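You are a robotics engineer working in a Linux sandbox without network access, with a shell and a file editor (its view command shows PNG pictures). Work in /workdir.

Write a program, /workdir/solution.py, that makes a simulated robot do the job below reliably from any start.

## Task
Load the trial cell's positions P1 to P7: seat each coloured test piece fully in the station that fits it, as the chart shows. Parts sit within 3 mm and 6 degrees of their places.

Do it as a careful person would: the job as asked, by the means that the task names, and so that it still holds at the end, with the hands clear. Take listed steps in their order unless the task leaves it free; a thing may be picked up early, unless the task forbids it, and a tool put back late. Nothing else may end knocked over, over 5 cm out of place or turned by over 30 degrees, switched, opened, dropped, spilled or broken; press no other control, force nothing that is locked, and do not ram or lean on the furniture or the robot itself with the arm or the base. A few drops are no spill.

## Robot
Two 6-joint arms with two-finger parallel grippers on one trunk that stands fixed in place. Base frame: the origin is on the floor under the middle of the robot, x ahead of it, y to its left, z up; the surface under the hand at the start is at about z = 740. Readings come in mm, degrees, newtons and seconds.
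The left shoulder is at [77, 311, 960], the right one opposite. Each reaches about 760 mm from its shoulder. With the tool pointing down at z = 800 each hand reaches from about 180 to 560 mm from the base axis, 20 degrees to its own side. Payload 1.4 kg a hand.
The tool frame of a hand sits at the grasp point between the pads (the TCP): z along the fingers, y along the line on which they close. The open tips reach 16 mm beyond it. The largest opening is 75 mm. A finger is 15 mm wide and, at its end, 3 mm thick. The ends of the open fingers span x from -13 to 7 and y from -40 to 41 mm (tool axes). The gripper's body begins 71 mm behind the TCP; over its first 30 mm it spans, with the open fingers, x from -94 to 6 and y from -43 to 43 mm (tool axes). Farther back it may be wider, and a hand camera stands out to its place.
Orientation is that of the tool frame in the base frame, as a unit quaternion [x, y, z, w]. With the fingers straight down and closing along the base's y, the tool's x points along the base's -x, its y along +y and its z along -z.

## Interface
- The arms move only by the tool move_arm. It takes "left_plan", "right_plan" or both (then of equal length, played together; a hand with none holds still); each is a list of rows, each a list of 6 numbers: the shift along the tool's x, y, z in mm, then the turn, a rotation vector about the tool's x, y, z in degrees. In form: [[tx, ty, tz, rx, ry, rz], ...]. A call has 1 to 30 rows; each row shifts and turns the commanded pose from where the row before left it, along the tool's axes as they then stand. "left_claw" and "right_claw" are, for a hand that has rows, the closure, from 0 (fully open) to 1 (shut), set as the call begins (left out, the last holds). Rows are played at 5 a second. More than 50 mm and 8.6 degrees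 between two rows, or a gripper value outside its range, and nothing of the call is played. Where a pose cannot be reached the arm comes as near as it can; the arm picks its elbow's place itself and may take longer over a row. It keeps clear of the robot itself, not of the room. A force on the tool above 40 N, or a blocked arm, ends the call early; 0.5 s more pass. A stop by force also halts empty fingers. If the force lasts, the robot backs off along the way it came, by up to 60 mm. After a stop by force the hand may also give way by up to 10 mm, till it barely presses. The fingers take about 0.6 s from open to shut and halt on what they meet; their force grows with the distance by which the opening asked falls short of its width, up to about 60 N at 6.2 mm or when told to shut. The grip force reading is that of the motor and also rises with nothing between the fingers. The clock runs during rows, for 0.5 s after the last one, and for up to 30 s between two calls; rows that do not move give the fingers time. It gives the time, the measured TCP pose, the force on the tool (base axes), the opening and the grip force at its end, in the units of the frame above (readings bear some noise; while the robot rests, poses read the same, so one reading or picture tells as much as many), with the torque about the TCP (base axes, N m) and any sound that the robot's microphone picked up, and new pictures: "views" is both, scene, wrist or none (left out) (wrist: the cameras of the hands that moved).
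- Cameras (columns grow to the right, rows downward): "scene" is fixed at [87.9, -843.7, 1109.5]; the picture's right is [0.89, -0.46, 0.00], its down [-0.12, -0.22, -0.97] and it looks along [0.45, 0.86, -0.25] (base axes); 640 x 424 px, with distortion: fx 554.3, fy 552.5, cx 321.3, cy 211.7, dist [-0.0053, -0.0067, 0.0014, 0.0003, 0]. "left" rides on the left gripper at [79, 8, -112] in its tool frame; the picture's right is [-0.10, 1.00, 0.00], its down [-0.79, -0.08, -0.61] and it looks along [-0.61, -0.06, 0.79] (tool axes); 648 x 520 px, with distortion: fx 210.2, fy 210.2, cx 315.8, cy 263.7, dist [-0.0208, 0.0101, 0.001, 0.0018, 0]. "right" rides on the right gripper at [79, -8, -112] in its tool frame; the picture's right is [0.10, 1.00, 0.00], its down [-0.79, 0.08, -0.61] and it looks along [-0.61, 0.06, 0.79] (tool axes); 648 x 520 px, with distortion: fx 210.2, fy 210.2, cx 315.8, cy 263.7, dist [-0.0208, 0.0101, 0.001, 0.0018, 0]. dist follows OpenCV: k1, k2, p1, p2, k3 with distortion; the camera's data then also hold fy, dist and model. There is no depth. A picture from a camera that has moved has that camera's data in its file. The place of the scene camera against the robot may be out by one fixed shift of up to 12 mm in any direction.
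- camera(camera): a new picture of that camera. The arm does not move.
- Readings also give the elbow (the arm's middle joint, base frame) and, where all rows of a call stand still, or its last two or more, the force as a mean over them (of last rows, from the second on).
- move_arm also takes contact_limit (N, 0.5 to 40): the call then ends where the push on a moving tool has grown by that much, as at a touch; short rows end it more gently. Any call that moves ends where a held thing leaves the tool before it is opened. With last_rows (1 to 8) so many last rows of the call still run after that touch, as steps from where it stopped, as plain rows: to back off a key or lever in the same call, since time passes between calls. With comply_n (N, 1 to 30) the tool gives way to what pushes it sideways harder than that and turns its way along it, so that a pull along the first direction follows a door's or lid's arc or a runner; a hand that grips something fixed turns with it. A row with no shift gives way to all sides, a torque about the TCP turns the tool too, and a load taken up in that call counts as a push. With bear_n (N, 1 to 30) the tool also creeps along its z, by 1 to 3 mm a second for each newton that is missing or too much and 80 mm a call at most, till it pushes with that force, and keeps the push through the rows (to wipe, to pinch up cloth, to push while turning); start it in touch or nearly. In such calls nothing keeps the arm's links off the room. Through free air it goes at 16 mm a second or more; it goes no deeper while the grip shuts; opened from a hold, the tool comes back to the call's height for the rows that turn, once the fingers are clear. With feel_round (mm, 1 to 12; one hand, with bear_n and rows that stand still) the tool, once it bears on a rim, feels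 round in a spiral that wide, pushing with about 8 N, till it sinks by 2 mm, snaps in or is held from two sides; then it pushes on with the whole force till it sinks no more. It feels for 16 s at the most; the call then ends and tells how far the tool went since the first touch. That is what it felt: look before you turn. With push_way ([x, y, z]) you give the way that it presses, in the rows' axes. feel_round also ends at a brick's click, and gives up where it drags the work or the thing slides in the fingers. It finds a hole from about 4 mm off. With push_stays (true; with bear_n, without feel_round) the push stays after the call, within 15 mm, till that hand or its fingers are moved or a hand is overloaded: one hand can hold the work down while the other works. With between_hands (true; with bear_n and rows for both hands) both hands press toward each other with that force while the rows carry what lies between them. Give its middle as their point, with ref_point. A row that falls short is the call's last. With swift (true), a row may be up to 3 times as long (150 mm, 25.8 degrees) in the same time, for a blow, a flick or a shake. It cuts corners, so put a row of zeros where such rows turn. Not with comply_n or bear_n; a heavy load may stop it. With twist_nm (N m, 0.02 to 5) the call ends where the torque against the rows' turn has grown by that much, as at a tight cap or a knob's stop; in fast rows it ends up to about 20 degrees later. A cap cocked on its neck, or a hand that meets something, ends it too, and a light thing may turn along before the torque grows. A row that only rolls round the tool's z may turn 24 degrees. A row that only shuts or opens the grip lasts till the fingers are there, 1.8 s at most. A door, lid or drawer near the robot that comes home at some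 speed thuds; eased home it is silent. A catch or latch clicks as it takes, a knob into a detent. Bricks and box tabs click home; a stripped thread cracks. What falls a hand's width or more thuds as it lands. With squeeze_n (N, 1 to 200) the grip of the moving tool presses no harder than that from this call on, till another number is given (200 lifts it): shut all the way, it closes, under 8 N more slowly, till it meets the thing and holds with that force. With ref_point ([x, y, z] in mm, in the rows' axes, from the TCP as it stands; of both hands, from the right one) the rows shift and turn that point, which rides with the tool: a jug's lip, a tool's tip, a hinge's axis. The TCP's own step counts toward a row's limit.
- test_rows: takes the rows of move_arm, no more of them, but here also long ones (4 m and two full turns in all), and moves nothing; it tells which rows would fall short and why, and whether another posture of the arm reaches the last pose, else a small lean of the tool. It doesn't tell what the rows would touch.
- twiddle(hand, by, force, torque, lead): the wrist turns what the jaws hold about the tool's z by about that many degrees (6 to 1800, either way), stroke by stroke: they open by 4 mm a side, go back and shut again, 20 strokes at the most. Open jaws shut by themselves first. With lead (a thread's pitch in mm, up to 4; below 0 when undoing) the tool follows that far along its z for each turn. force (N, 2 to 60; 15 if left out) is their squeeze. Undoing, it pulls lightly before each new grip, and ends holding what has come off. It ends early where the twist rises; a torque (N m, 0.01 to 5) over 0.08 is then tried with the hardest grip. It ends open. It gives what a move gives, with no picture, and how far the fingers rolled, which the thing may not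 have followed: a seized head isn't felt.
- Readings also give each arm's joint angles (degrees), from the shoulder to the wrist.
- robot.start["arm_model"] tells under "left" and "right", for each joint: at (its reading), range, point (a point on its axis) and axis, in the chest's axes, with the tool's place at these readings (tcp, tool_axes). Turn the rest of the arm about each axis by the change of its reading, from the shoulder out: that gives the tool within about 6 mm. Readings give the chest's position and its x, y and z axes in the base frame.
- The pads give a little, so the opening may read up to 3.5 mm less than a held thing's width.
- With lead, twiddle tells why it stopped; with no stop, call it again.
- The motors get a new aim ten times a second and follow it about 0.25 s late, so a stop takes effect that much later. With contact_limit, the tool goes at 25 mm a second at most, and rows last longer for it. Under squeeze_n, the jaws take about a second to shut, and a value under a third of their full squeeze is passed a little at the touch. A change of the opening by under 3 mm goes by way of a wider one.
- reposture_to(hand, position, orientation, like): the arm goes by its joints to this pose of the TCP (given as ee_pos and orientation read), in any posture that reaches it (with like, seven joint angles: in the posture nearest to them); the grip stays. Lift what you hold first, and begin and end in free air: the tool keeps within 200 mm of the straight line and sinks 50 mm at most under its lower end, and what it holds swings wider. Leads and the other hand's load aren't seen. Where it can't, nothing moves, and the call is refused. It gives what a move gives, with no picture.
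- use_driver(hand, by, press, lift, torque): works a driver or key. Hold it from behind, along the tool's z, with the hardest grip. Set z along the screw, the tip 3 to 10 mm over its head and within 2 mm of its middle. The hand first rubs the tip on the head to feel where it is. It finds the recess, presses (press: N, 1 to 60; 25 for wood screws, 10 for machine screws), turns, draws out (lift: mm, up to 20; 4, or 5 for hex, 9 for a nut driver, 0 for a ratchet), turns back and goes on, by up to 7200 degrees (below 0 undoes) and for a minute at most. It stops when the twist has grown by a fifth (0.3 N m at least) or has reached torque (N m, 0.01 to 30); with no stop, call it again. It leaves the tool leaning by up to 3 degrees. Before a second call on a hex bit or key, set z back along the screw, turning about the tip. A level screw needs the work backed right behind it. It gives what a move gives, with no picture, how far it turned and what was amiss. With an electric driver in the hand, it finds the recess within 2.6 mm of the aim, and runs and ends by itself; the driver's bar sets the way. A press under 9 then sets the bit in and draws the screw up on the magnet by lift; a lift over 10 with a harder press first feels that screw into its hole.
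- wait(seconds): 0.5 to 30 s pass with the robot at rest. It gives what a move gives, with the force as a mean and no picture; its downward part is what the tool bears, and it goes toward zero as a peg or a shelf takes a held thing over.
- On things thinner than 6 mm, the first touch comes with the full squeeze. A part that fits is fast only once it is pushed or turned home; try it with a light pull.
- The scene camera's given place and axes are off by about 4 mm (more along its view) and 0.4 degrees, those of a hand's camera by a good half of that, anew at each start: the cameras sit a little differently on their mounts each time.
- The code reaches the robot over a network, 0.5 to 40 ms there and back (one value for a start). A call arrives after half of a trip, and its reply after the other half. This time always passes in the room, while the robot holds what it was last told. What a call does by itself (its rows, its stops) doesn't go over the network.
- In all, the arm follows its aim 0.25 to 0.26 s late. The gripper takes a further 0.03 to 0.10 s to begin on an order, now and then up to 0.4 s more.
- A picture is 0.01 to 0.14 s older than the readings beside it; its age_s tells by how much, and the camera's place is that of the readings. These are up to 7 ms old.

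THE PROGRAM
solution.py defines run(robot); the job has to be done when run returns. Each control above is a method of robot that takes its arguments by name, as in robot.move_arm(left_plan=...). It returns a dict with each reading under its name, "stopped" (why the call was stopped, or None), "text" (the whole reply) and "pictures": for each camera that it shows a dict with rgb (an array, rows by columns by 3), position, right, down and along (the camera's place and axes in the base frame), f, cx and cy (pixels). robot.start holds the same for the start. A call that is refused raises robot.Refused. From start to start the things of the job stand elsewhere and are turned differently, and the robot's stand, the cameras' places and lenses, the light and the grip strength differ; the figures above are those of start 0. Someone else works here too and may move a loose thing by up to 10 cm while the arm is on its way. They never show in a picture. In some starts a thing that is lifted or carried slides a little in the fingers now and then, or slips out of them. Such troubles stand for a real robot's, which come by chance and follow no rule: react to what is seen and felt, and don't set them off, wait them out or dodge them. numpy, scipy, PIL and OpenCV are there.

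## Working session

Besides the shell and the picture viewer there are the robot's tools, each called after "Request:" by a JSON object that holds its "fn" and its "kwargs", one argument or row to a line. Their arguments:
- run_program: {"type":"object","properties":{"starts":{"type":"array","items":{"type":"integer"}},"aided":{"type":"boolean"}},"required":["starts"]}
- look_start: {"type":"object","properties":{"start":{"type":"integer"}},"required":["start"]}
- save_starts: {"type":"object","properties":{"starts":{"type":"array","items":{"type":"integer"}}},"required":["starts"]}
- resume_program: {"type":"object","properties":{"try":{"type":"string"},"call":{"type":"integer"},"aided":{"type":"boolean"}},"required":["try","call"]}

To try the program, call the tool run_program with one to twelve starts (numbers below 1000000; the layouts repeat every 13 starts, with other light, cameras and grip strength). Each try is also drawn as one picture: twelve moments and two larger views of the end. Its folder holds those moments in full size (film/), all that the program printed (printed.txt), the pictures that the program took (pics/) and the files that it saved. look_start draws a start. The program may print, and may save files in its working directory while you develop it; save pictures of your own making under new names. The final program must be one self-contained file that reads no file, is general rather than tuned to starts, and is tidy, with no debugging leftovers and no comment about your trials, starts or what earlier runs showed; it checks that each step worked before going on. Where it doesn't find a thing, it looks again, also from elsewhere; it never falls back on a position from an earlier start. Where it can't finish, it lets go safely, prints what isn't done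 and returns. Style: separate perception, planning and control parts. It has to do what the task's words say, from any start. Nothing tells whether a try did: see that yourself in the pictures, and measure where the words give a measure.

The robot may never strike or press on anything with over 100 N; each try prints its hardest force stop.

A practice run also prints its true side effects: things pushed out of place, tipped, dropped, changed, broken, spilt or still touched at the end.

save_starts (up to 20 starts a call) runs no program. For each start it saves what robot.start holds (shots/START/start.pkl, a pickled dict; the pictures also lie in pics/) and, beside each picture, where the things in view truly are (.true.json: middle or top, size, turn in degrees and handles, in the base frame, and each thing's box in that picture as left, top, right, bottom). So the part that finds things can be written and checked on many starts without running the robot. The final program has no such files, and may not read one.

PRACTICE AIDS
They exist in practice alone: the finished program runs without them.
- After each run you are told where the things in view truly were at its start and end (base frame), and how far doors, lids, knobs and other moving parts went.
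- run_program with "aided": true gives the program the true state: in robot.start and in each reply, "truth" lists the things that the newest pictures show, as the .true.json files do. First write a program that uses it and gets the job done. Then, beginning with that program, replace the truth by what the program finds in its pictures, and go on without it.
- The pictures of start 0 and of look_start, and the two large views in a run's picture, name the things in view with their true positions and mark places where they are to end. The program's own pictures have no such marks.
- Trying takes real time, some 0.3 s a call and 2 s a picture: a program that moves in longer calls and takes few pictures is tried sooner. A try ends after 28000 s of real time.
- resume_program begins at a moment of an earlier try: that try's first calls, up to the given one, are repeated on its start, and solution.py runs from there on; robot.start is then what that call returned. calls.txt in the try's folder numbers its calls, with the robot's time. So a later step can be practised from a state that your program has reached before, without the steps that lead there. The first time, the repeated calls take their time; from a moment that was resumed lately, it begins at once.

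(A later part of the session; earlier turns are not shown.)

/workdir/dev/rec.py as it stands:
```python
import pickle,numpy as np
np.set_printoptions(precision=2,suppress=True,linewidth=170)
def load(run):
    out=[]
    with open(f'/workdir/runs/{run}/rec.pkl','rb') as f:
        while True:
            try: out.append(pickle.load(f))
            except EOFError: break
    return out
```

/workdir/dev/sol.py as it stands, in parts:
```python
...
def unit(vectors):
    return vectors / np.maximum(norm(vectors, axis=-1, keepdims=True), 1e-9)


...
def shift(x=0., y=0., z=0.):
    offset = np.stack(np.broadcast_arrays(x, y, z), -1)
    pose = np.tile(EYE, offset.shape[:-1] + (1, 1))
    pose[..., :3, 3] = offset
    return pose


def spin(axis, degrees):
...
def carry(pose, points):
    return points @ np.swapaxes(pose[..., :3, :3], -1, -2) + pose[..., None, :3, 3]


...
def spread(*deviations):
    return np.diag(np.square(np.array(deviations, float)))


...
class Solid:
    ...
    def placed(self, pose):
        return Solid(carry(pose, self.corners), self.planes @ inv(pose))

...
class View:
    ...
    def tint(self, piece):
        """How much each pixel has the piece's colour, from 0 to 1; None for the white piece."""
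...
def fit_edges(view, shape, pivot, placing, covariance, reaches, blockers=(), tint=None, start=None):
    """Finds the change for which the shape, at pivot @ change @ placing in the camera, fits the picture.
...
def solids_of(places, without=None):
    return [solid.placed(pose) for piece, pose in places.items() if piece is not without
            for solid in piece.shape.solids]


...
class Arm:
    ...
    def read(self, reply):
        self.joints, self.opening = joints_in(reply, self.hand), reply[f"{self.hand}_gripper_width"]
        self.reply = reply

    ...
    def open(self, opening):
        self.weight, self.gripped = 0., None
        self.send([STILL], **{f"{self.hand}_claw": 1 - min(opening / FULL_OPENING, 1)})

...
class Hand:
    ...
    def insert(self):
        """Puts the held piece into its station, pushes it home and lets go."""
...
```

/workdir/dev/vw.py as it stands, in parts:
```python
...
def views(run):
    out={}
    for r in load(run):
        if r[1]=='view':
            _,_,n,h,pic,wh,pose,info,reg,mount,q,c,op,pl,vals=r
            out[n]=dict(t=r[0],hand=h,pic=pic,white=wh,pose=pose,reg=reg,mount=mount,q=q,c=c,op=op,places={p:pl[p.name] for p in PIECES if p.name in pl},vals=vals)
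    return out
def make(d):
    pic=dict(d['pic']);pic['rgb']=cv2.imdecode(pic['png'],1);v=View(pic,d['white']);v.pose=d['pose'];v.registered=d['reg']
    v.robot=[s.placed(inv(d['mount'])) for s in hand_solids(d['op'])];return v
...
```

```bash
cd /workdir && export OPENBLAS_NUM_THREADS=1 && for s in 2 3 4 6; do python3 dev/sm.py 015 $s | grep -v "^ *$" | grep -v "STOP t:" | cut -c1-260 ; done
```

```text
== 015_start2
~
  73 slug l l10 w34 c0.5 hp G32.9 [slid -2 -0 2 -0 2 0]uuuu L-0 5 -2? in(1.1 -1.0 -1.9)  Sq0.79(0.0 -0.2 -0.8)
 121 block r l45 w28 c1.8 hp G27.5 u L1 9 1 1 in(0.7 0.1 1.0)  Sq0.94(0.0 -0.0 0.7)
 174 bush r l15 w34 c0.2 
 182 bush r l15 w34 c0.1 hp G33.1 uu L0 18 4 0 in(-0.9 -0.4 0.4)  Sq0.84(-0.2 -0.2 -0.4)
 242 plug l l30 w26 c0.9 hp G25.2 uu L-1 6 0[slid 0 0 -1 -0 3 -0] in(0.8 1.5 0.1)  Sq0.57(-0.2 0.1 -0.4) Sq0.81(-0.1 0.0 4.5)
 307 plug r l27 w26 c0.3 hp G25.5 u[slid 2 -0 6 -0 2 -0]uuuuuu L2 19 18 in(4.1 -7.9 18.8) uuu L-0 14 2 1 1 in(-0.1 -0.2 1.1)  Sq0.87(0.1 0.1 -0.4)
 441 shaft l l25 w30 c5.0 hp G29.0 uu L-3 6 1 1 in(0.3 0.9 -0.2)  Sq0.89(-0.3 0.3 0.4)
 489 key l l35 w16 c9.8 RELAY hp G15.3 [slid 1 0 -2 0 -1 0]~[slid -1 0 3 -1 -2 -1]~[slid 0 0 -0 -0 -0 -0]~u~[slid 1 -0 -2 1 -1 1]u L0 1~
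 563 key r l30 w44 c3.5 hp G43.3 uuuuu[slid 3 0 4 -0 -5 -0]u L1 16 16 in(-0.1 7.8 16.6) uu
   !!674.0 MISHAP the right hand cannot reach its aim
     ~~u~u L-1 -0
 703 key r l30 w44 c3.3 ~~h~p G43.5 ~[slid -1 0 1 0 2 -0]u L1 11 2 0 in(-0.7 1.4 0.9)  Sq0.89(-0.7 0.0 0.3)
 752 link r l25 w64 c11.5 ~h~p G63.5 uu L-2 10 1 0 in(-0.4 0.8 0.7)  Sq0.91(-0.4 0.3 0.1) Sq0.77(-0.0 -0.2 -1.1) Sq0.82(0.3 0.1 0.7) Sq0.71(-0.1 -0.1 0.2) Sq0.96(-0.2 -0.1 -0.6) Sq0.92(0.2 0.0 0.9) Sq0.92(-0.5 -0.1 -0.3) Sq0.85(-0.4 0.1 0.0)
the right hand cannot reach its aim
Not seated: []
== 015_start3
~~
  82 slug l l30 w34 c0.9 hp G32.8 uu[slid 1 -0 -1 -0 0 0]u L1 12 3 0 in(0.6 -0.4 0.1)  Sq0.89(0.1 -0.1 -0.0)
 138 block r l20 w28 c11.9 RELAY hp G27.4 [slid 1 -0 -1 -0 -2 1]u L1 0
 185 block l l55 w38 c7.7 hp G37.6 
   !!216.7 MISHAP the left arm was stopped: stopped in row 11 (left hand): the held thing left the tool; the commanded pose is now the measured one
      Sq0.50(0.0 0.1 -4.5)
 236 block l l20 w28 c9.1 ~~h~p G27.6 ~uuu L-0 12 0 in(1.5 0.5 1.0)  Sq0.87(-0.1 -0.1 0.2)
 307 bush l l45 w34 c1.3 hp G32.9 [slid 1 -0 -1 0 2 -1]uu L-2 14 1 0 in(0.3 -0.1 0.1)  Sq0.83(-0.1 -0.0 0.0)
 377 plug l l40 w26 c1.2 hp G25.5 uu L-1 15 6 -0 in(-0.3 -0.5 0.2)  Sq0.57(-0.3 0.1 -0.2) Sq0.70(-0.2 0.1 0.0)
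 444 shaft l l15 w30 c5.6 hp G0.0 
   !!460.0 MISHAP the jaws did not close on the orange shaft
 464 shaft l l15 w30 c5.6 hp G0.0 
   !!477.1 MISHAP the jaws did not close on the orange shaft
 481 shaft l l15 w30 c5.8 
 484 shaft l l15 w30 c6.1 hp G29.1 [slid -1 -0 0 0 2 -0]uu L-2 8 1 0 in(0.4 0.5 0.6)  Sq0.52(0.5 -0.5 -1.2) Sq0.53(0.4 0.1 0.1) Sq0.69(-0.1 -0.0 0.1)
 549 shaft l l46 w30 c17.5 
   !!563.9 MISHAP the orange shaft is not where it was
      Sq0.58(0.2 0.1 -0.1) Sq0.68(-0.1 0.0 0.2)
 579 shaft l l46 w30 c17.5 
   !!594.9 MISHAP the orange shaft is not where it was
      Sq0.60(0.2 0.1 0.0) Sq0.69(-0.1 0.0 0.2)
 610 shaft l l46 w30 c17.5 
   !!626.1 MISHAP the orange shaft is not where it was
 629 key l l10 w16 c14.7 RELAY hp G15.7 [slid 1 1 0 1 -3 -1][slid 0 0 -0 0 0 -1]u L0 -0
 672 key r l65 w44 c10.7 ~~h~
   !!749.3 MISHAP the purple key is no longer where it was
 752 key r l65 w44 c9.6 ~
   !!805.2 MISHAP the purple key is no longer where it was
 808 key r l65 w44 c9.8 ~~h
   !!871.8 MISHAP the purple key is no longer where it was
 874 key r l65 w44 c9.2 ~
   !!928.8 MISHAP the purple key is no longer where it was
 931 key r l65 w44 c9.2 ~~h
   !!994.5 MISHAP the purple key is no longer where it was
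 994 link r l35 w24 c2.9 
   !!1054.2 MISHAP the white link is no longer where it was
1054 link r l35 w24 c2.7 hh
   !!1163.2 MISHAP the right arm was stopped: stopped in row 9 (right hand): the arm was blocked (hand on something outside); the commanded pose is now the
1167 link r l35 w24 c2.7 h~p G22.9 [slid 2 -0 1 -0 -0 0]uu L2 7 2 2 in(-1.5 -0.3 1.4)  Sq0.90(-0.4 0.2 0.7) Sq0.75(0.2 0.1 0.0) Sq0.71(-0.0 -0.1 0.5) Sq0.81(0.2 0.2 -0.1) Sq0.66(-0.2 0.2 -0.1) Sq0.81(-0.1 0.2 -0.0) Sq0.53(0.7 0.0 0.0) Sq0.68(-0.1 -0.1 0.0)
1253 shaft l l46 w30 c17.5 
   !!1270.2 MISHAP the orange shaft is not where it was
      Sq0.59(0.7 0.0 0.1) Sq0.68(-0.1 -0.0 0.2)
1286 shaft l l46 w30 c17.5 
   !!1300.7 MISHAP the orange shaft is not where it was
      Sq0.62(0.7 0.0 0.1)
1316 key r l65 w44 c9.4 ~h~p G43.3 ~~uu L-4 13 13 in(-1.3 2.7 14.0) 
   !!1370.7 MISHAP the right hand cannot reach its aim
     ~~u~u L3 3
1400 key r l65 w44 c11.4 ~~h~p G43.1 ~u~uu
   !!1445.0 MISHAP the right hand cannot reach its aim
     ~~u~u~u L5 3
1480 key r l66 w44 c12.1 
1487 key r l65 w44 c12.4 ~
   !!1579.5 MISHAP the right arm was stopped: stopped in row 3 (right hand): the force on the tool passed its limit at 40 N (the readings are from after th
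1581 key r l65 w44 c11.7 ~~h~p G43.1 ~~uu~u~u L1 14 1 1 1[slid -1 0 2 -0 -0 0] in(-0.4 3.4 1.2)  Sq0.87(-0.4 -0.1 0.7)
haft is not where it was
the right hand cannot reach its aim
the right hand cannot reach its aim
the right arm was stopped: stopped in row 3 (right hand): the force on the tool passed its limit at 40 N (the readings are from after the stop); the commanded pose is now the measured one
Not seated: []
== 015_start4
  57 slug r l10 w34 c0.5 hp G33.1 [slid -1 0 -2 0 -1 -0]u L-3 9 2 -2 in(1.0 0.7 -1.3)  Sq0.93(0.0 -0.2 -1.1)
 114 block r l10 w28 c0.5 hpp G27.7 [slid 2 -0 0 -0 -2 0]uu L-2 8 0 in(0.2 0.3 0.7)  Sq0.96(-0.2 0.0 -0.4)
 156 bush r l15 w34 c1.9 hp G33.0 [slid -2 0 3 -0 0 -0][slid -2 0 2 -1 -12 -0]u[slid -4 -0 1 0 -18 -1]u[slid 5 -0 -4 1 30 1]u L6 30 26 19 8 -1 in(-0.6 0.4 -1.1)  Sq0.70(-0.3 -0.1 0.1)~~
 241 plug r l35 w26 c1.0 ~~h~p G25.3 ~[slid 2 -0 1 -2 -2 -1]u[slid 2 0 1 -0 0 -0]u L-1 14 11 6 1 -0 in(1.1 -1.6 -0.3)  Sq0.83(-0.1 0.0 -0.1)
 301 shaft r l35 w30 c6.1 ~~h~p G29.7 
   !!324.1 MISHAP the right arm was stopped: stopped in row 9 (right hand): the held thing left the tool; the commanded pose is now the measured one
     ~ Sq0.00(0.0 0.0 0.0)
 333 shaft r l35 w30 c4.9 ~~h~p G29.4 ~[slid 2 -0 0 -0 -2 -0]u L-3 11 4 0 in(-1.5 -0.4 0.5)  Sq0.74(-0.1 0.5 -0.0)
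 378 key r l25 w44 c2.9 ~~h~p G43.3 ~[slid 1 0 -1 -0 -2 -0][slid -0 0 4 -0 -1 0]u L-1 8 -0[slid -1 -0 0 0 6 -0] in(-0.3 -1.0 -0.3)  Sq0.76(-0.5 -0.1 -0.1)
 424 link r l20 w24 c3.0 hp G23.4 [slid -3 -0 4 -0 -0 -0]u[slid 2 0 -2 -0 0 1]uu L-2 10 2 1 1 in(0.2 0.1 0.5)  Sq0.92(0.1 0.1 2.6)
 483 link r l10 w24 c2.1 hp G23.4 uu L-3 8 2 2 in(-1.3 0.3 2.4)  Sq0.83(-0.3 0.0 1.7) Sq0.93(-0.0 -0.0 -1.4) Sq0.79(-0.0 0.1 -0.9) Sq0.76(-0.1 0.2 0.4) Sq0.42(-0.3 0.3 -2.4) Sq0.00(0.0 0.0 0.0) Sq0.57(-0.7 0.5 -1.5) Sq0.88(-0.1 -0.0 -0.4) Sq0.79(-0.5 0.1 1.8) 
the right arm was stopped: stopped in row 9 (right hand): the held thing left the tool; the commanded pose is now the measured one
Not seated: []
== 015_start6
~
  70 slug l l20 w34 c0.6 hp G32.8 [slid 1 0 -0 0 -2 -0]u L0 12 -0 in(1.3 -0.3 0.1)  Sq0.92(0.1 -0.0 -0.6)
 119 block r l65 w28 c12.5 hp G27.7 [slid -2 1 2 -0 -2 1]u[slid 2 -0 -2 0 0 -0]uu L0 3 1 1 in(2.7 0.3 1.6)  Sq0.92(0.0 -0.1 0.1)
 181 bush r l40 w34 c1.1 h~p G33.1 uuu[slid 1 0 -1 0 1 -1]uuuuuu L-3 13 0 in(-0.6 -0.4 0.0)  Sq0.84(-0.1 -0.2 -0.4)
 284 plug l l30 w26 c0.9 hp G25.4 uu L-1 11 2 0[slid -0 0 0 -0 2 -0] in(0.2 0.9 -0.1)  Sq0.57(-0.1 0.0 -0.8) Sq0.76(0.0 0.0 -0.4)
 354 shaft l l15 w30 c4.5 hp G28.9 uuu L-3 8 0 in(0.4 0.9 -0.4)  Sq0.93(-0.3 0.3 0.4)
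 409 key l l65 w44 c10.1 hp G43.4 u~u L0 4 0 in(-0.1 2.3 0.8)  Sq0.70(-0.7 0.1 0.6)
 466 link r l25 w24 c2.3 hp G23.4 [slid 1 -0 2 -0 -1 0]uu L-5 3 1 1 in(-0.3 0.3 1.0)  Sq0.90(-0.2 0.1 0.6) Sq0.80(0.2 0.2 -0.9) Sq0.75(-0.1 -0.1 0.7) Sq0.79(-0.1 -0.0 -0.1) Sq0.75(-0.2 0.2 -0.2) Sq0.82(0.2 -0.0 0.8) Sq0.92(-0.4 -0.1 5.7) Sq0.81(0.2 0.3 0.3)
 548 key r l61 w44 c4.9 hpp G43.2 uuu L1 13 1 1 in(-0.5 1.6 1.0)  Sq0.74(-0.7 0.0 0.8)
Not seated: []
```

```bash
cd /workdir && OPENBLAS_NUM_THREADS=1 python3 - <<'E'
import sys; sys.path.insert(0,'dev')
from rec import *
import json,glob
for r in load('015_start3'):
    if r[1]=='held':
        for t in r[8]: print(t)
        break
print(open(glob.glob('shots/3/pics/*scene.true.json')[0]).read()[:3000])
E
awk '$1>=443 && $1<=566' runs/015_start3/log.txt | cut -c1-200
```

```text
{'name': 'round slug', 'centre': [470.0, 86.0, 824.0], 'size': [34.0, 34.0, 54.0], 'yaw': 90.0, 'tilt': 1, 'foot_top_z': [797.0, 851.0]}
{'name': 'square block', 'centre': [583.0, -366.0, 767.0], 'size': [28.0, 28.0, 54.0], 'yaw': 158.0, 'tilt': 0, 'foot_top_z': [740.0, 794.0]}
{'name': 'hollow bush', 'centre': [473.0, -193.0, 762.0], 'size': [34.0, 34.0, 44.0], 'yaw': 55.0, 'tilt': 0, 'foot_top_z': [740.0, 784.0]}
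{'name': 'hexagon plug', 'centre': [517.0, 137.0, 768.0], 'size': [30.0, 26.0, 56.0], 'yaw': 90.0, 'tilt': 0, 'foot_top_z': [740.0, 796.0]}
{'name': 'short shaft', 'centre': [514.0, 262.0, 755.0], 'size': [72.0, 30.0, 30.0], 'yaw': -141.0, 'tilt': 0, 'foot_top_z': [740.0, 770.0]}
{'name': 'flat key', 'centre': [413.0, 391.0, 764.0], 'size': [44.0, 16.0, 48.0], 'yaw': -155.0, 'tilt': 0, 'foot_top_z': [740.0, 788.0]}
{'name': 'two-hole link', 'centre': [495.0, -22.0, 751.0], 'size': [64.0, 24.0, 22.0], 'yaw': -155.0, 'tilt': 0, 'foot_top_z': [740.0, 762.0]}
{'name': 'position chart', 'centre': [921.0, 36.0, 873.0], 'size': [420.0, 193.0, 265.0], 'yaw': -100.0, 'tilt': 0, 'foot_top_z': [740.0, 1005.0]}
{"time_s": 0.0, "things": [{"name": "round slug", "centre": [471.0, 85.0, 767.0], "size": [34.0, 34.0, 54.0], "yaw": 90.0, "tilt": 0, "foot_top_z": [740.0, 794.0], "box": [342, 219, 358, 243]}, {"name": "square block", "centre": [583.0, -366.0, 767.0], "size": [28.0, 28.0, 54.0], "yaw": 158.0, "tilt": 0, "foot_top_z": [740.0, 794.0], "box": [326, 69, 340, 93]}, {"name": "hollow bush", "centre": [473.0, -193.0, 762.0], "size": [34.0, 34.0, 44.0], "yaw": 55.0, "tilt": 0, "foot_top_z": [740.0, 784.0], "box": [357, 126, 372, 147]}, {"name": "hexagon plug", "centre": [517.0, 137.0, 768.0], "size": [30.0, 26.0, 56.0], "yaw": 90.0, "tilt": 0, "foot_top_z": [740.0, 796.0], "box": [320, 237, 333, 259]}, {"name": "short shaft", "centre": [514.0, 262.0, 755.0], "size": [72.0, 30.0, 30.0], "yaw": -141.0, "tilt": 0, "foot_top_z": [740.0, 770.0], "box": [301, 293, 334, 315]}, {"name": "flat key", "centre": [413.0, 391.0, 764.0], "size": [44.0, 16.0, 48.0], "yaw": -155.0, "tilt": 0, "foot_top_z": [740.0, 788.0], "box": [344, 366, 370, 385]}, {"name": "two-hole link", "centre": [495.0, -22.0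, 751.0], "size": [64.0, 24.0, 22.0], "yaw": -155.0, "tilt": 0, "foot_top_z": [740.0, 762.0], "box": [333, 185, 360, 202]}]}
 444.0 v66 l q0.70 n1380 [ 0.6 -1.1 -0.3 -0.3  0.   0. ] 
 444.0 PLAN orange shaft left lean 15 w30 c5.6 [-102.1  208.5   25.4] -> None
 452.1 v67 l q0.79 n716 [ 0.9  0.4  0.7 -0.1 -0.1 -0. ] 
 452.1   spot orange shaft 0.81 [-98.  211.8   3.   -0.1   0.   38.4]
 455.6 v68 l q0.77 n557 [ 1.   0.7  1.3 -0.1 -0.1 -0.2] 
 455.6   track orange shaft 0.77 [-98.1 211.8   3.1  -0.2   0.   38.5] T[514.0, 262.0, 755.0] y-141.0 t0
 455.6   pick orange shaft h17 [ 1.2 -0.5  3.7  0.4 -0.2 -0.3]
 458.5 v69 l q0.76 n455 [ 1.3  0.9  1.2 -0.1  0.  -0.2] 
 458.5   track orange shaft 0.63 [-97.9 211.9   2.6  -0.2   0.1  38.5] T[514.0, 262.0, 755.0] y-141.0 t0
 458.5   spot orange shaft 0.69 [-97.7 212.    2.3  -0.    0.1  38.5]
 458.5   pick orange shaft h0 [ 0.7 -0.6  2.5  0.2 -0.1 -0.3]
 460.0 GRIP orange shaft 0.0 want 30 at [ 1.2  0.9 25.1]
 460.0 MISHAP the jaws did not close on the orange shaft
 463.5 PLAN orange shaft left lean 15 w30 c5.6 [-102.   208.6   24.4] -> None
 467.0 v70 l q0.79 n751 [ 0.8  0.5  0.7 -0.1 -0.1 -0.1] 
 467.0   spot orange shaft 0.84 [-97.2 211.1   3.1  -0.1  -0.   40.6]
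 470.6 v71 l q0.76 n514 [ 0.7  0.5  0.8 -0.  -0.1 -0.1] 
 470.6   track orange shaft 0.76 [-97.3 211.    3.   -0.2   0.   40.6] T[515.0, 261.0, 755.0] y-139.0 t0
 470.6   pick orange shaft h17 [ 2.7 -0.3  3.9  0.  -0.4  0. ]
 475.6 v72 l q0.76 n448 [ 0.6  0.6  0.6  0.  -0.2 -0.1] 
 475.6   track orange shaft 0.59 [-97.2 211.1   2.6  -0.2   0.1  40.8] T[515.0, 261.0, 755.0] y-139.0 t0
 475.6   spot orange shaft 0.66 [-97.1 211.2   2.4  -0.1   0.1  40.7]
 475.6   pick orange shaft h0 [ 1.2 -0.4  2.3 -0.  -0.2 -0.1]
 477.1 GRIP orange shaft 0.0 want 30 at [ 1.6  1.2 24.7]
 477.1 MISHAP the jaws did not close on the orange shaft
 480.6 PLAN orange shaft left lean 15 w30 c5.8 [-101.3  207.6   24.4] -> None
 484.1 v73 l q0.80 n752 [ 0.4  0.3  0.6 -0.2 -0.1 -0.1] 
 484.1   spot orange shaft 0.76 [-94.1 207.6   3.2  -0.1  -0.   50.6]
 484.1 PLAN orange shaft left lean 15 w30 c6.1 [-97.7 203.4  25.3] -> None
 488.5 v74 l q0.78 n659 [ 0.5  0.7  1.2  0.   0.1 -0.1] 
 488.5   spot orange shaft 0.83 [-94.2 207.6   3.2  -0.1  -0.   50.7]
 491.7 v75 l q0.77 n540 [ 0.5  1.   1.1 -0.   0.  -0.1] 
 491.7   track orange shaft 0.70 [-94.3 207.3   3.1  -0.2   0.   50.7] T[518.0, 258.0, 755.0] y-129.0 t45
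 491.7   spot orange shaft 0.75 [-94.2 207.4   2.9  -0.1   0.   50.7]
 491.7   pick orange shaft h17 [ 1.6 -0.4  4.  -0.2 -0.2 -0. ]
 496.1 v76 l q0.75 n453 [ 0.5  0.6 -0.1 -0.  -0.   0.1] 
 496.1   track orange shaft 0.64 [-94.  207.5   2.6  -0.1   0.1  50.8] T[518.0, 258.0, 755.0] y-129.0 t45
 496.1   spot orange shaft 0.71 [-93.9 207.5   2.4  -0.1   0.1  50.8]
 496.1   pick orange shaft h0 [ 1.7  1.   1.5  0.4 -0.3 -0. ]
 497.9 GRIP orange shaft 29.1 want 30 at [ 2.7  0.7 23.6]
 500.2 v77 l q0.81 n727 [ 0.5  0.4  0.9 -0.1 -0.1 -0.1] 
 500.2   held q0.70 chg [-1.3 -0.2  0.   0.   1.9 -0.2] SLID [-92.8 207.3  58.9] T[519.0, 257.0, 811.0] y-129.0 t47
 507.1 v78 l q0.84 n1090 [-0.7  1.3  0.1  0.  -0.   0.1] 
 507.1   held q0.83 chg [-0.1  0.2  0.2 -0.2 -0.2 -0.1]  [  1.5 -56.3  87.1] T[613.0, -6.0, 840.0] y109.0 t91
 512.2 v79 l q0.84 n996 [-0.3  0.2 -0.3  0.1  0.1 -0. ] 
 512.2   held q0.82 chg [-0.1  0.2  0.2 -0.2 -0.2 -0. ]  [  0.9 -57.2  66.1] T[612.0, -7.0, 819.0] y109.0 t92
 512.2   line_up [-0.1 -1.5 10.9  0.   0.2 -0.1] F [-1.1, -1.1, -0.9]
 516.1 v80 l q0.82 n1002 [-0.   0.4  0.1  0.1  0.1 -0. ] 
 516.1   held q0.82 chg [-0.1  0.2  0.1 -0.2 -0.2 -0. ]  [  2.  -56.9  67.7] T[614.0, -7.0, 820.0] y109.0 t92
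 516.1   line_up [-0.2 -0.4 12.5  0.3  0.1  0.1] F [-2.1, 2.7, -1.5]
 518.3   lowered [-0.  -1.7 -1.8  0.3  0.4 -0. ] F [-4.3, 3.9, 1.0]
 521.0   pressed [-0.2 -3.8  8.1 -0.5  0.2 -0.2] F [0.1, -0.5, -0.5]
 523.7   pressed [-1.   0.4  0.9  0.1 -0.1  0.4] F [-2.0, 1.1, 0.8]
 526.6   pressed [0.  0.1 0.4 0.8 0.3 0.1] F [-4.4, 4.0, 1.5]
 526.6 v81 l q0.81 n943 [-0.2  0.9 -0.5  0.4 -0.   0.1] 
 526.6   held q0.74 chg [ 0.   0.3 -0.1 -0.2 -0.   0.2]  [  0.6 -55.4  34.9] T[612.0, -5.0, 787.0] y110.0 t92
 526.6   inside [0.4 0.5 0.6 0.7 0.3 0.1] F [-4.4, 4.0, 1.5]
 530.9 v82 l q0.75 n1203 [-0.3  0.6 -1.1  0.1  0.3  0. ] 
 530.9   STATION orange shaft q0.52 n153 [ 0.5 -0.5 -1.2  2.   2.2 -0. ] T[612.0, -6.0, 787.0] y110.0 t102
 543.9 v83 r q0.69 n1782 [-2.1  1.3  1.2  0.4 -0.2  0.1] 
 543.9   STATION orange shaft q0.53 n163 [ 0.4  0.1  0.1  0.4 -0.1 -0. ] T[612.0, -6.0, 787.0] y110.0 t102
 543.9   STATION orange shaft q0.69 n161 [-0.1 -0.   0.1  0.2  0.2  0.2] T[612.0, -6.0, 787.0] y110.0 t102
 548.6 v84 r q0.69 n1100 [ 0.2 -0.1  0.2  0.1 -0.1 -0. ] 
 548.6   spot white link 0.84 [-117.5  -72.1    0.2    0.2   -0.2   24.3]
 548.6 PLAN orange shaft left lean 46 w30 c17.5 [  0.1 -57.2  32.5] -> None
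 563.9 v85 l q0.77 n1132 [ 2.3  0.9  3.9  0.2 -0.1 -0. ] 
 563.9   spot white link 0.91 [-116.6  -70.9   -0.5    0.2    0.2   24.8]
 563.9   track orange shaft 0.31 [  3.1 -68.7  15.1  -0.    0.  105.1] T[612.0, -6.0, 787.0] y110.0 t102
 563.9 MISHAP the orange shaft is not where it was
```

```bash
cd /workdir && cat > dev/truth.py <<'E'
import sys; sys.path.insert(0,'/workdir/dev')
from rec import *; import sol; from sol import *
ORI={0:(562,0),1:(612,-50),2:(512,-100),3:(612,50),4:(327,-468),5:(512,0),6:(562,0),7:(512,-100),8:(562,-50),9:(512,-50),10:(512,0),11:(512,100),12:(512,50)}
def true_cell(start):
    k=start%13;return shift(*ORI[k],752)@spin(Z,-45 if k==4 else 0)
def start_of(run): return int(run.split('start')[1])
BY={p.name:p for p in PIECES}
def entry(truth,name):
    for t in truth or []:
        if t['name'].split()[-1]==name.split()[-1]: return t
E
cat > dev/a16.py <<'E'
import sys; sys.path.insert(0,'/workdir/dev')
from truth import *; from vw import views
np.set_printoptions(precision=1,suppress=True,linewidth=200)
for run in sys.argv[1:]:
    V=views(run);C=true_cell(start_of(run));print('==',run)
    for r in load(run):
        if r[1]=='gripped': print(f'{r[0]:5.0f}',r[2],r[4],'before',r[3][:3,3]);g0=None
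        if r[1]=='held':
            t,_,n,name,held,g,q,slid,tr=r;d=V[n];e=entry(tr,name)
            if g0 is None: g0=g
            if e is None or not d['reg']: continue
            tool=d['pose']@inv(d['mount']);c=carry(inv(tool)@inv(C),np.array([e['centre']],float))[0]
            tilt=np.degrees(np.arccos(np.clip((tool@held)[2,2],-1,1)));tilt0=np.degrees(np.arccos(np.clip((tool@g0)[2,2],-1,1)))
            print(f'     v{n} true-g0',c-g0[:3,3],'est-true',held[:3,3]-c,f'q{q:.2f} tilt true {e["tilt"]} est {tilt:.0f} g0 {tilt0:.0f}','SLID'*int(slid))
E
OPENBLAS_NUM_THREADS=1 python3 dev/a16.py 015_start4 015_start2 | cut -c1-120
```

```text
== 015_start4
   76 red slug 33.1 before [ 2.4 -1.3 22.9]
     v12 true-g0 [ 0.7  0.8 -4.5] est-true [-2.  -0.9  2.9] q0.75 tilt true 0 est 0 g0 1 SLID
     v13 true-g0 [-0.2 -0.6 -4.4] est-true [-1.   0.3  2.6] q0.82 tilt true 1 est 1 g0 0 
     v14 true-g0 [ 0.2  0.  -4.4] est-true [-1.3 -0.3  2.5] q0.82 tilt true 1 est 2 g0 2 
     v15 true-g0 [ 0.3  0.1 -4.2] est-true [-1.6 -0.2  2.4] q0.76 tilt true 1 est 0 g0 1 
  127 blue block 27.7 before [ 2.8 -0.1 23.8]
     v23 true-g0 [ 1.4 -0.6 -3.6] est-true [-1.5  0.7  3.8] q0.81 tilt true 0 est 0 g0 0 
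     v24 true-g0 [ 1.2  0.  -1.5] est-true [-0.3 -0.1  1.9] q0.74 tilt true 2 est 2 g0 0 SLID
     v25 true-g0 [ 1.2 -0.4 -1.3] est-true [-0.3  0.2  1.7] q0.73 tilt true 1 est 1 g0 1 
     v26 true-g0 [ 1.5 -0.2 -1.3] est-true [-0.6 -0.   1.7] q0.71 tilt true 1 est 2 g0 0 
     v27 true-g0 [ 1.9 -0.6 -1.2] est-true [-0.9  0.3  1.5] q0.72 tilt true 1 est 0 g0 2 
  181 green bush 33.0 before [-4.4  0.8  5. ]
     v32 true-g0 [-0.2 -0.3  0.1] est-true [0.  0.3 0.3] q0.65 tilt true 0 est 1 g0 1 
     v33 true-g0 [-0.7  0.1  2.1] est-true [-0.8  0.1  0.9] q0.72 tilt true 1 est 1 g0 1 SLID
     v34 true-g0 [-0.2  0.4  2.4] est-true [-5.3 -0.1  0.7] q0.79 tilt true 3 est 14 g0 3 SLID
     v35 true-g0 [-0.2  0.1  2.8] est-true [-11.    0.4  -2. ] q0.82 tilt true 10 est 19 g0 11 SLID
     v36 true-g0 [0.2 0.1 3. ] est-true [-1.8 -0.   0.5] q0.76 tilt true 28 est 29 g0 29 SLID
     v37 true-g0 [-0.4  0.3  2.5] est-true [-1.1 -0.3  0.9] q0.64 tilt true 1 est 0 g0 1 
  259 yellow plug 25.3 before [ 9.4  0.4 15.4]
     v45 true-g0 [ 3.6  0.9 -0.8] est-true [-2.2 -0.8  2. ] q0.82 tilt true 21 est 23 g0 22 SLID
     v46 true-g0 [ 4.3  0.  -0. ] est-true [-0.9 -0.   2.2] q0.71 tilt true 22 est 23 g0 23 
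     v47 true-g0 [ 4.  -0.  -0.3] est-true [-0.6  0.1  2.6] q0.76 tilt true 23 est 25 g0 24 SLID
     v48 true-g0 [3.6 0.2 0.4] est-true [-0.1 -0.2  1.8] q0.69 tilt true 21 est 23 g0 22 
  322 orange shaft 29.7 before [ 3.1  0.4 12.2]
  346 orange shaft 29.4 before [ 3.1  1.  11.3]
     v58 true-g0 [1.9 0.1 0.3] est-true [ 0.1 -0.2  0.2] q0.81 tilt true 3 est 2 g0 0 SLID
     v59 true-g0 [ 1.6 -0.4  0. ] est-true [0.2 0.3 0.4] q0.78 tilt true 3 est 2 g0 3 
     v60 true-g0 [ 1.5 -0.4  0.2] est-true [ 0.6  0.3 -0.1] q0.81 tilt true 0 est 1 g0 3 
  394 purple key 43.3 before [ 4.8  0.1 14.4]
     v66 true-g0 [ 1.2 -0.1  0.1] est-true [-1.5  0.5  2.2] q0.74 tilt true 15 est 15 g0 15 SLID
     v67 true-g0 [ 1.5 -0.5  0.1] est-true [-1.8  0.8  2.3] q0.68 tilt true 15 est 15 g0 15 
     v68 true-g0 [ 1.1 -0.1 -0.2] est-true [-1.3  0.4  2.6] q0.66 tilt true 15 est 15 g0 15 
     v69 true-g0 [ 0.8 -0.4 -0.4] est-true [-0.4  0.7  2.7] q0.73 tilt true 14 est 16 g0 15 SLID
  437 white link 23.4 before [-4.5  0.1 19.1]
     v74 true-g0 [-1.  -1.   1.5] est-true [-1.9  0.9  2. ] q0.71 tilt true 0 est 0 g0 0 SLID
     v75 true-g0 [-1.   0.6  1.3] est-true [-0.9 -0.5  1.8] q0.66 tilt true 0 est 0 g0 0 
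     v76 true-g0 [-2.2  0.2  1.2] est-true [0.3 0.  2. ] q0.66 tilt true 2 est 2 g0 2 
     v77 true-g0 [-1.4  0.5  1.1] est-true [ 0.7 -0.5  0.5] q0.72 tilt true 2 est 2 g0 2 SLID
     v78 true-g0 [-1.7  0.2  1. ] est-true [ 1.  -0.3  0.6] q0.72 tilt true 2 est 2 g0 2 
     v79 true-g0 [-1.3  0.1  1.4] est-true [ 0.7 -0.2  0.1] q0.72 tilt true 0 est 0 g0 0 
  503 white link 23.4 before [-0.7  0.2 18.2]
     v84 true-g0 [-1.2 -0.2  2. ] est-true [ 1.1 -0.1 -1.7] q0.74 tilt true 1 est 1 g0 1 
     v85 true-g0 [-0.7 -0.4  2.2] est-true [ 0.5  0.2 -1.8] q0.73 tilt true 1 est 1 g0 1 
     v86 true-g0 [-1.   0.1  1.3] est-true [ 1.  -0.4 -1.1] q0.78 tilt true 2 est 2 g0 2 
     v87 true-g0 [-0.8 -0.   1.5] est-true [ 0.8 -0.2 -1.2] q0.75 tilt true 2 est 2 g0 2 
     v88 true-g0 [-0.6  0.3  2.1] est-true [ 0.5 -0.6 -2.1] q0.73 tilt true 1 est 0 g0 0 
== 015_start2
   87 red slug 32.9 before [ 1.3 -0.1 21.8]
     v15 true-g0 [ 1.4 -0.4 -3.2] est-true [-1.6  0.2  3.3] q0.73 tilt true 0 est 1 g0 0 
     v16 true-g0 [ 0.5 -0.  -2.2] est-true [-0.4 -0.   2.2] q0.68 tilt true 1 est 0 g0 0 
     v17 true-g0 [ 0.  -0.6 -2.3] est-true [-1.2  0.2  3.8] q0.76 tilt true 1 est 1 g0 1 SLID
     v18 true-g0 [-0.2 -0.5 -2.2] est-true [-1.1  0.2  3.7] q0.74 tilt true 1 est 1 g0 1 
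     v19 true-g0 [ 0.3 -0.7 -2.4] est-true [-1.7  0.3  3.6] q0.76 tilt true 4 est 2 g0 4 
     v20 true-g0 [ 0.3 -0.1 -2. ] est-true [-1.6 -0.3  3.2] q0.73 tilt true 4 est 2 g0 4 
     v21 true-g0 [ 0.5 -0.7 -2. ] est-true [-1.9  0.3  3.2] q0.56 tilt true 2 est 0 g0 2 
  144 blue block 27.5 before [14.2  0.2 16.1]
     v26 true-g0 [ 0.6  0.2 -1. ] est-true [-0.2 -0.2  0.6] q0.83 tilt true 0 est 1 g0 0 
     v27 true-g0 [ 1.1 -0.1 -1. ] est-true [-0.9  0.1  0.8] q0.80 tilt true 0 est 1 g0 0 
     v28 true-g0 [ 0.4 -0.1 -1.1] est-true [-0.5  0.2  1.2] q0.79 tilt true 2 est 1 g0 2 
     v29 true-g0 [ 0.7 -0.1 -1. ] est-true [-0.7  0.1  0.7] q0.78 tilt true 0 est 0 g0 0 
  194 green bush 33.1 before [ 0.4 -0.4  9.5]
     v35 true-g0 [ 0.2  0.2 -0.8] est-true [ 0.1 -0.1  0.4] q0.70 tilt true 0 est 1 g0 1 
     v36 true-g0 [-0.1 -0.4 -0.2] est-true [ 0.4  0.3 -0. ] q0.75 tilt true 0 est 0 g0 0 
     v37 true-g0 [0.1 0.  0.4] est-true [ 0.1 -0.1 -0.6] q0.63 tilt true 2 est 1 g0 2 
     v38 true-g0 [ 0.1  0.1 -0.3] est-true [ 0.1 -0.1  0.1] q0.64 tilt true 2 est 2 g0 2 
     v39 true-g0 [-0.4  0.2  0.2] est-true [ 0.6 -0.1 -0.4] q0.72 tilt true 0 est 0 g0 0 
  257 yellow plug 25.2 before [ 6.2 -0.2 15.3]
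     v46 true-g0 [ 1.1 -0.1 -1.3] est-true [-1.1  0.1  1.2] q0.73 tilt true 1 est 0 g0 1 
     v47 true-g0 [ 0.4 -0.3 -2.2] est-true [-0.7  0.2  1.9] q0.64 tilt true 21 est 21 g0 21 
     v48 true-g0 [ 0.4 -0.3 -0.9] est-true [-0.6  0.2  0.6] q0.62 tilt true 23 est 23 g0 23 
     v49 true-g0 [ 0.  -0.1 -2.2] est-true [-0.4  0.   1.9] q0.62 tilt true 23 est 23 g0 23 
     v50 true-g0 [ 0.8 -0.3 -1.8] est-true [0.1 0.4 0.4] q0.53 tilt true 22 est 20 g0 22 SLID
  322 yellow plug 25.5 before [-0.3 -0.3 16.9]
     v56 true-g0 [-0.3 -0.2  3. ] est-true [ 0.7 -0.2 -3. ] q0.77 tilt true 22 est 22 g0 22 
     v57 true-g0 [-1.1 -0.7  2.9] est-true [ 1.5  0.4 -2.8] q0.78 tilt true 22 est 22 g0 23 
     v58 true-g0 [-0.4  0.1  2.6] est-true [ 0.7 -0.3 -2.5] q0.83 tilt true 22 est 22 g0 22 
     v59 true-g0 [1.4 0.  7.1] est-true [ 0.8 -0.  -0.7] q0.90 tilt true 21 est 23 g0 25 SLID
     v60 true-g0 [ 1.8 -0.8  6.4] est-true [ 0.5  0.7 -0. ] q0.92 tilt true 28 est 30 g0 31 
     v61 true-g0 [ 1.4 -0.2  6.6] est-true [ 0.9  0.2 -0.2] q0.90 tilt true 21 est 23 g0 25 
     v62 true-g0 [ 1.9 -0.6  7. ] est-true [ 0.3  0.7 -0.5] q0.86 tilt true 24 est 26 g0 28 
     v63 true-g0 [ 1.6 -0.   6.7] est-true [ 0.7 -0.1 -0.4] q0.91 tilt true 21 est 23 g0 24 
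     v64 true-g0 [1.8 0.1 7.1] est-true [ 0.5 -0.1 -0.6] q0.87 tilt true 23 est 25 g0 26 
     v65 true-g0 [ 1.9 -0.   6.7] est-true [ 0.4 -0.1 -0.3] q0.94 tilt true 21 est 23 g0 24 
     v66 true-g0 [ 2.2 -0.3  6.4] est-true [ 0.1  0.2 -0. ] q0.90 tilt true 21 est 23 g0 24 
     v67 true-g0 [ 2.3 -0.2  6.7] est-true [-0.   0.3 -0.3] q0.83 tilt true 25 est 26 g0 28 
     v68 true-g0 [ 2.1 -0.2  6.7] est-true [ 0.1  0.1 -0.2] q0.94 tilt true 21 est 23 g0 24 
     v69 true-g0 [ 2.  -0.1  6.6] est-true [ 0.2  0.1 -0.1] q0.91 tilt true 20 est 22 g0 23 
  457 orange shaft 29.0 before [ 0.1  0.8 16.4]
     v75 true-g0 [-0.1 -0.2 -1.7] est-true [-0.4  0.2  1.1] q0.76 tilt true 0 est 1 g0 1 
     v76 true-g0 [-0.5  0.1 -1.1] est-true [ 0.  -0.1  0.6] q0.81 tilt true 45 est 45 g0 45 
     v77 true-g0 [-0.5  0.4 -1.7] est-true [ 0.2 -0.3  1.2] q0.80 tilt true 46 est 45 g0 45 
     v78 true-g0 [-0.1  0.2 -1.2] est-true [-0.2 -0.1  0.6] q0.82 tilt true 45 est 44 g0 44 
     v79 true-g0 [-0.4  0.1 -1.9] est-true [ 0.2 -0.   1.4] q0.79 tilt true 46 est 46 g0 45 
  535 purple key 15.3 before [ 9.4  1.  15.3]
     v84 true-g0 [ 0.3  0.3 -0.1] est-true [ 0.4 -0.2 -1.3] q0.78 tilt true 1 est 2 g0 2 SLID
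  592 purple key 43.3 before [ 7.2  0.8 13.9]
     v93 true-g0 [ 0.1  1.  -1.8] est-true [-0.3 -1.   1.7] q0.88 tilt true 0 est 1 g0 1 
     v94 true-g0 [ 0.3 -0.4  0. ] est-true [-0.7  0.7  0.6] q0.80 tilt true 15 est 15 g0 15 
     v95 true-g0 [-0.  -0.1  0.4] est-true [-0.5  0.4  0.2] q0.78 tilt true 14 est 14 g0 14 
     v96 true-g0 [ 0.2 -0.6 -0.5] est-true [-0.7  0.8  1. ] q0.76 tilt true 14 est 14 g0 14 
     v97 true-g0 [ 0.5  0.  -0.2] est-true [-0.9  0.2  0.9] q0.78 tilt true 15 est 15 g0 15 
     v98 true-g0 [ 0.6 -0.1  0.2] est-true [-1.   0.3  0.4] q0.82 tilt true 15 est 14 g0 14 
     v99 true-g0 [ 0.2 -0.4  0.6] est-true [-0.6  0.7 -0. ] q0.80 tilt true 15 est 14 g0 15 
     v100 true-g0 [ 1.7 -0.2  3.3] est-true [-0.1  0.5  0.9] q0.88 tilt true 15 est 16 g0 15 SLID
     v101 true-g0 [ 2.3 -0.5  3. ] est-true [-0.8  0.9  1.3] q0.71 tilt true 15 est 15 g0 16 
     v102 true-g0 [ 2.3 -0.6  3.1] est-true [-0.7  0.9  1.1] q0.88 tilt true 15 est 15 g0 15 
     v103 true-g0 [ 1.4 -0.1  2.9] est-true [0.2 0.3 1.2] q0.85 tilt true 14 est 15 g0 13 
  722 purple key 43.5 before [ 4.2  0.7 12.1]
     v112 true-g0 [ 0.4  0.1 -1.3] est-true [-1.2  0.3  2.1] q0.85 tilt true 14 est 14 g0 14 SLID
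     v113 true-g0 [ 0.7 -0.4 -1.2] est-true [-1.3  0.9  2. ] q0.80 tilt true 15 est 15 g0 15 
     v114 true-g0 [ 0.6 -0.7 -1.1] est-true [-1.4  1.2  2. ] q0.90 tilt true 15 est 15 g0 15 
  770 white link 63.5 before [ 1.1 -1.4 14.6]
     v119 true-g0 [0.4 0.4 1.2] est-true [ 0.5 -0.3 -0.7] q0.85 tilt true 0 est 0 g0 0 
     v120 true-g0 [0.3 0.2 0.4] est-true [ 0.5 -0.1  0.2] q0.88 tilt true 0 est 0 g0 0 
     v121 true-g0 [-0.3 -0.2  0.8] est-true [ 1.   0.3 -0.1] q0.86 tilt true 2 est 2 g0 2 
     v122 true-g0 [0.2 0.3 0.7] est-true [ 0.5 -0.2 -0. ] q0.88 tilt true 2 est 2 g0 2 
     v123 true-g0 [ 1.  -0.3  0.8] est-true [-0.2  0.4 -0.3] q0.90 tilt true 1 est 0 g0 1 
```

```bash
cd /workdir && cat > dev/mkheld.py <<'E'
"""collect held-piece samples with truth -> dev/held.pkl"""
import sys,glob; sys.path.insert(0,'/workdir/dev')
from truth import *; from vw import views
out=[]
for d in sorted(sum([glob.glob(f'/workdir/runs/{k}_start*') for k in sys.argv[1:]],[])):
    run=d.split('/')[-1];V=views(run);C=true_cell(start_of(run));carry_no=0
    for r in load(run):
        if r[1]=='gripped': g0=None;carry_no+=1
        if r[1]=='held':
            t,_,n,name,held,g,q,slid,tr=r;dd=V[n];e=entry(tr,name)
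            if g0 is None: g0=g
            if e is None or not dd['reg']: continue
            tool=dd['pose']@inv(dd['mount']);c=carry(inv(tool)@inv(C),np.array([e['centre']],float))[0]
            dd=dict(dd);dd['places']={p.name:v for p,v in dd['places'].items()}
            out.append(dict(run=run,n=n,name=name,g0=g0,c=c,view=dd,carry=carry_no,tilt=e['tilt']))
pickle.dump(out,open('/workdir/dev/held.pkl','wb'));print(len(out))
E
cat > dev/a17.py <<'E'
import sys; sys.path.insert(0,'/workdir/dev')
from truth import *; from vw import make
np.set_printoptions(precision=1,suppress=True,linewidth=200)
cv2.setNumThreads(1)
H=pickle.load(open('/workdir/dev/held.pkl','rb'))
res={}
for s in H:
    d=s['view'];p=BY[s['name']];places={BY[k]:v for k,v in d['places'].items()}
    if (d['pose']@inv(d['mount'])@s['g0'])[2,3]<p.seat[2,3]+p.stroke-2 and norm((d['pose']@inv(d['mount'])@s['g0'])[:2,3]-p.seat[:2,3])<20: continue
    row=[]
    for gam in (1,2.2):
        v=make(d);tint=v.tint(p)
        if gam!=1: v.image=(255*(v.image.clip(0)/255)**gam*1.5).astype(np.float32)
        near=[x.placed(inv(v.pose)) for x in (*CELL.solids,*solids_of(places,p))]
        G=s['g0'].copy();G[:3,3]=s['c']
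        f=fit_edges(v,p.shape,inv(d['mount'])@shift(*s['c']),shift(*-s['c'])@G,spread(4,4,4,.3,.3,.3),(4,3,2,2),near,tint)
        way=unit(s['c']-d['mount'][:3,3]);e=f.change[:3,3]
        row+=[e@way,f.quality]
    res.setdefault((s['name'],s['run']),[]).append(row)
for p in PIECES:
    print(p.name)
    for (n,run),rows in res.items():
        if n==p.name: rows=np.array(rows);print('   ',run,len(rows),'g1 %.1f±%.1f q%.2f'%(rows[:,0].mean(),rows[:,0].std(),rows[:,1].mean()),' g2.2 %.1f±%.1f q%.2f'%(rows[:,2].mean(),rows[:,2].std(),rows[:,3].mean()))
E
export OPENBLAS_NUM_THREADS=1; python3 dev/mkheld.py 014 015 && python3 dev/a17.py
```

```text
382
red slug
    014_start5 6 g1 1.0±0.7 q0.70  g2.2 0.6±0.4 q0.64
    014_start7 8 g1 2.1±0.6 q0.68  g2.2 0.7±1.2 q0.56
    015_start0 4 g1 1.5±1.5 q0.73  g2.2 0.5±1.0 q0.66
    015_start1 4 g1 1.0±0.4 q0.76  g2.2 0.4±0.4 q0.68
    015_start2 6 g1 2.2±0.8 q0.69  g2.2 1.2±0.6 q0.45
    015_start3 5 g1 1.6±0.2 q0.78  g2.2 1.3±0.2 q0.52
    015_start4 3 g1 2.9±0.7 q0.79  g2.2 1.6±0.3 q0.69
    015_start6 3 g1 1.8±1.1 q0.61  g2.2 0.9±0.8 q0.42
blue block
    014_start5 6 g1 1.9±0.3 q0.72  g2.2 0.6±0.2 q0.70
    014_start7 4 g1 1.5±0.8 q0.82  g2.2 0.5±0.5 q0.69
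    015_start0 4 g1 3.9±0.7 q0.78  g2.2 2.8±1.0 q0.75
    015_start1 8 g1 3.7±1.5 q0.86  g2.2 1.7±1.2 q0.70
    015_start2 3 g1 1.1±0.9 q0.81  g2.2 0.4±0.2 q0.62
    015_start3 8 g1 2.5±0.9 q0.70  g2.2 1.0±1.0 q0.61
    015_start4 4 g1 1.3±2.4 q0.68  g2.2 1.7±0.5 q0.57
    015_start6 5 g1 2.1±1.4 q0.76  g2.2 0.8±1.1 q0.66
green bush
    014_start5 7 g1 0.7±0.6 q0.60  g2.2 -0.9±0.6 q0.30
    014_start7 4 g1 -0.5±0.6 q0.79  g2.2 -1.2±0.5 q0.59
    015_start0 4 g1 -0.2±0.3 q0.73  g2.2 -0.8±0.4 q0.50
    015_start1 3 g1 0.8±0.4 q0.75  g2.2 -0.9±0.6 q0.48
    015_start2 4 g1 -0.7±0.4 q0.67  g2.2 0.1±0.9 q0.32
    015_start3 4 g1 -0.8±0.6 q0.66  g2.2 -1.6±0.3 q0.36
    015_start4 5 g1 1.2±0.2 q0.68  g2.2 -0.2±0.5 q0.53
    015_start6 11 g1 -0.4±0.6 q0.73  g2.2 -1.6±1.3 q0.35
yellow plug
    014_start5 7 g1 0.9±0.2 q0.70  g2.2 1.0±0.6 q0.63
    014_start7 6 g1 1.3±0.4 q0.72  g2.2 0.4±0.5 q0.68
    015_start1 19 g1 0.7±1.4 q0.68  g2.2 0.7±2.2 q0.59
    015_start2 17 g1 -0.3±1.4 q0.75  g2.2 -1.0±1.9 q0.61
    015_start3 4 g1 1.1±0.7 q0.69  g2.2 2.1±2.6 q0.46
    015_start4 3 g1 2.4±0.4 q0.67  g2.2 1.2±1.0 q0.53
    015_start6 4 g1 0.8±0.3 q0.69  g2.2 0.9±0.2 q0.45
orange shaft
    014_start5 8 g1 -0.5±0.5 q0.84  g2.2 -0.1±0.3 q0.79
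    014_start7 3 g1 0.3±0.4 q0.80  g2.2 -0.4±0.3 q0.78
    015_start1 5 g1 -0.4±0.8 q0.90  g2.2 -0.0±0.4 q0.81
    015_start2 4 g1 -0.4±0.3 q0.81  g2.2 -0.5±0.1 q0.66
    015_start3 4 g1 1.6±0.8 q0.73  g2.2 1.1±0.8 q0.63
    015_start4 2 g1 -0.1±0.5 q0.73  g2.2 0.8±0.0 q0.62
    015_start6 5 g1 1.9±0.5 q0.84  g2.2 1.0±0.3 q0.61
purple key
    014_start5 6 g1 1.5±0.3 q0.87  g2.2 0.4±0.3 q0.76
    014_start7 8 g1 1.8±0.6 q0.75  g2.2 0.7±0.7 q0.59
    015_start1 2 g1 0.6±0.6 q0.82  g2.2 0.4±0.4 q0.73
    015_start2 14 g1 2.2±0.7 q0.76  g2.2 1.5±0.8 q0.56
    015_start3 10 g1 2.6±0.7 q0.77  g2.2 0.3±1.6 q0.69
    015_start4 3 g1 4.6±0.5 q0.66  g2.2 2.8±1.0 q0.51
    015_start6 8 g1 1.9±0.3 q0.89  g2.2 0.6±0.3 q0.76
white link
    014_start5 26 g1 -1.6±0.4 q0.76  g2.2 0.2±0.3 q0.72
    014_start7 4 g1 -0.9±0.4 q0.85  g2.2 0.0±0.5 q0.78
    015_start2 4 g1 -0.3±0.3 q0.86  g2.2 -0.2±0.5 q0.80
    015_start3 4 g1 -1.6±0.4 q0.80  g2.2 0.2±0.5 q0.73
    015_start4 9 g1 -0.5±1.2 q0.71  g2.2 0.5±0.6 q0.66
    015_start6 5 g1 -0.7±0.4 q0.80  g2.2 0.2±0.2 q0.71
```

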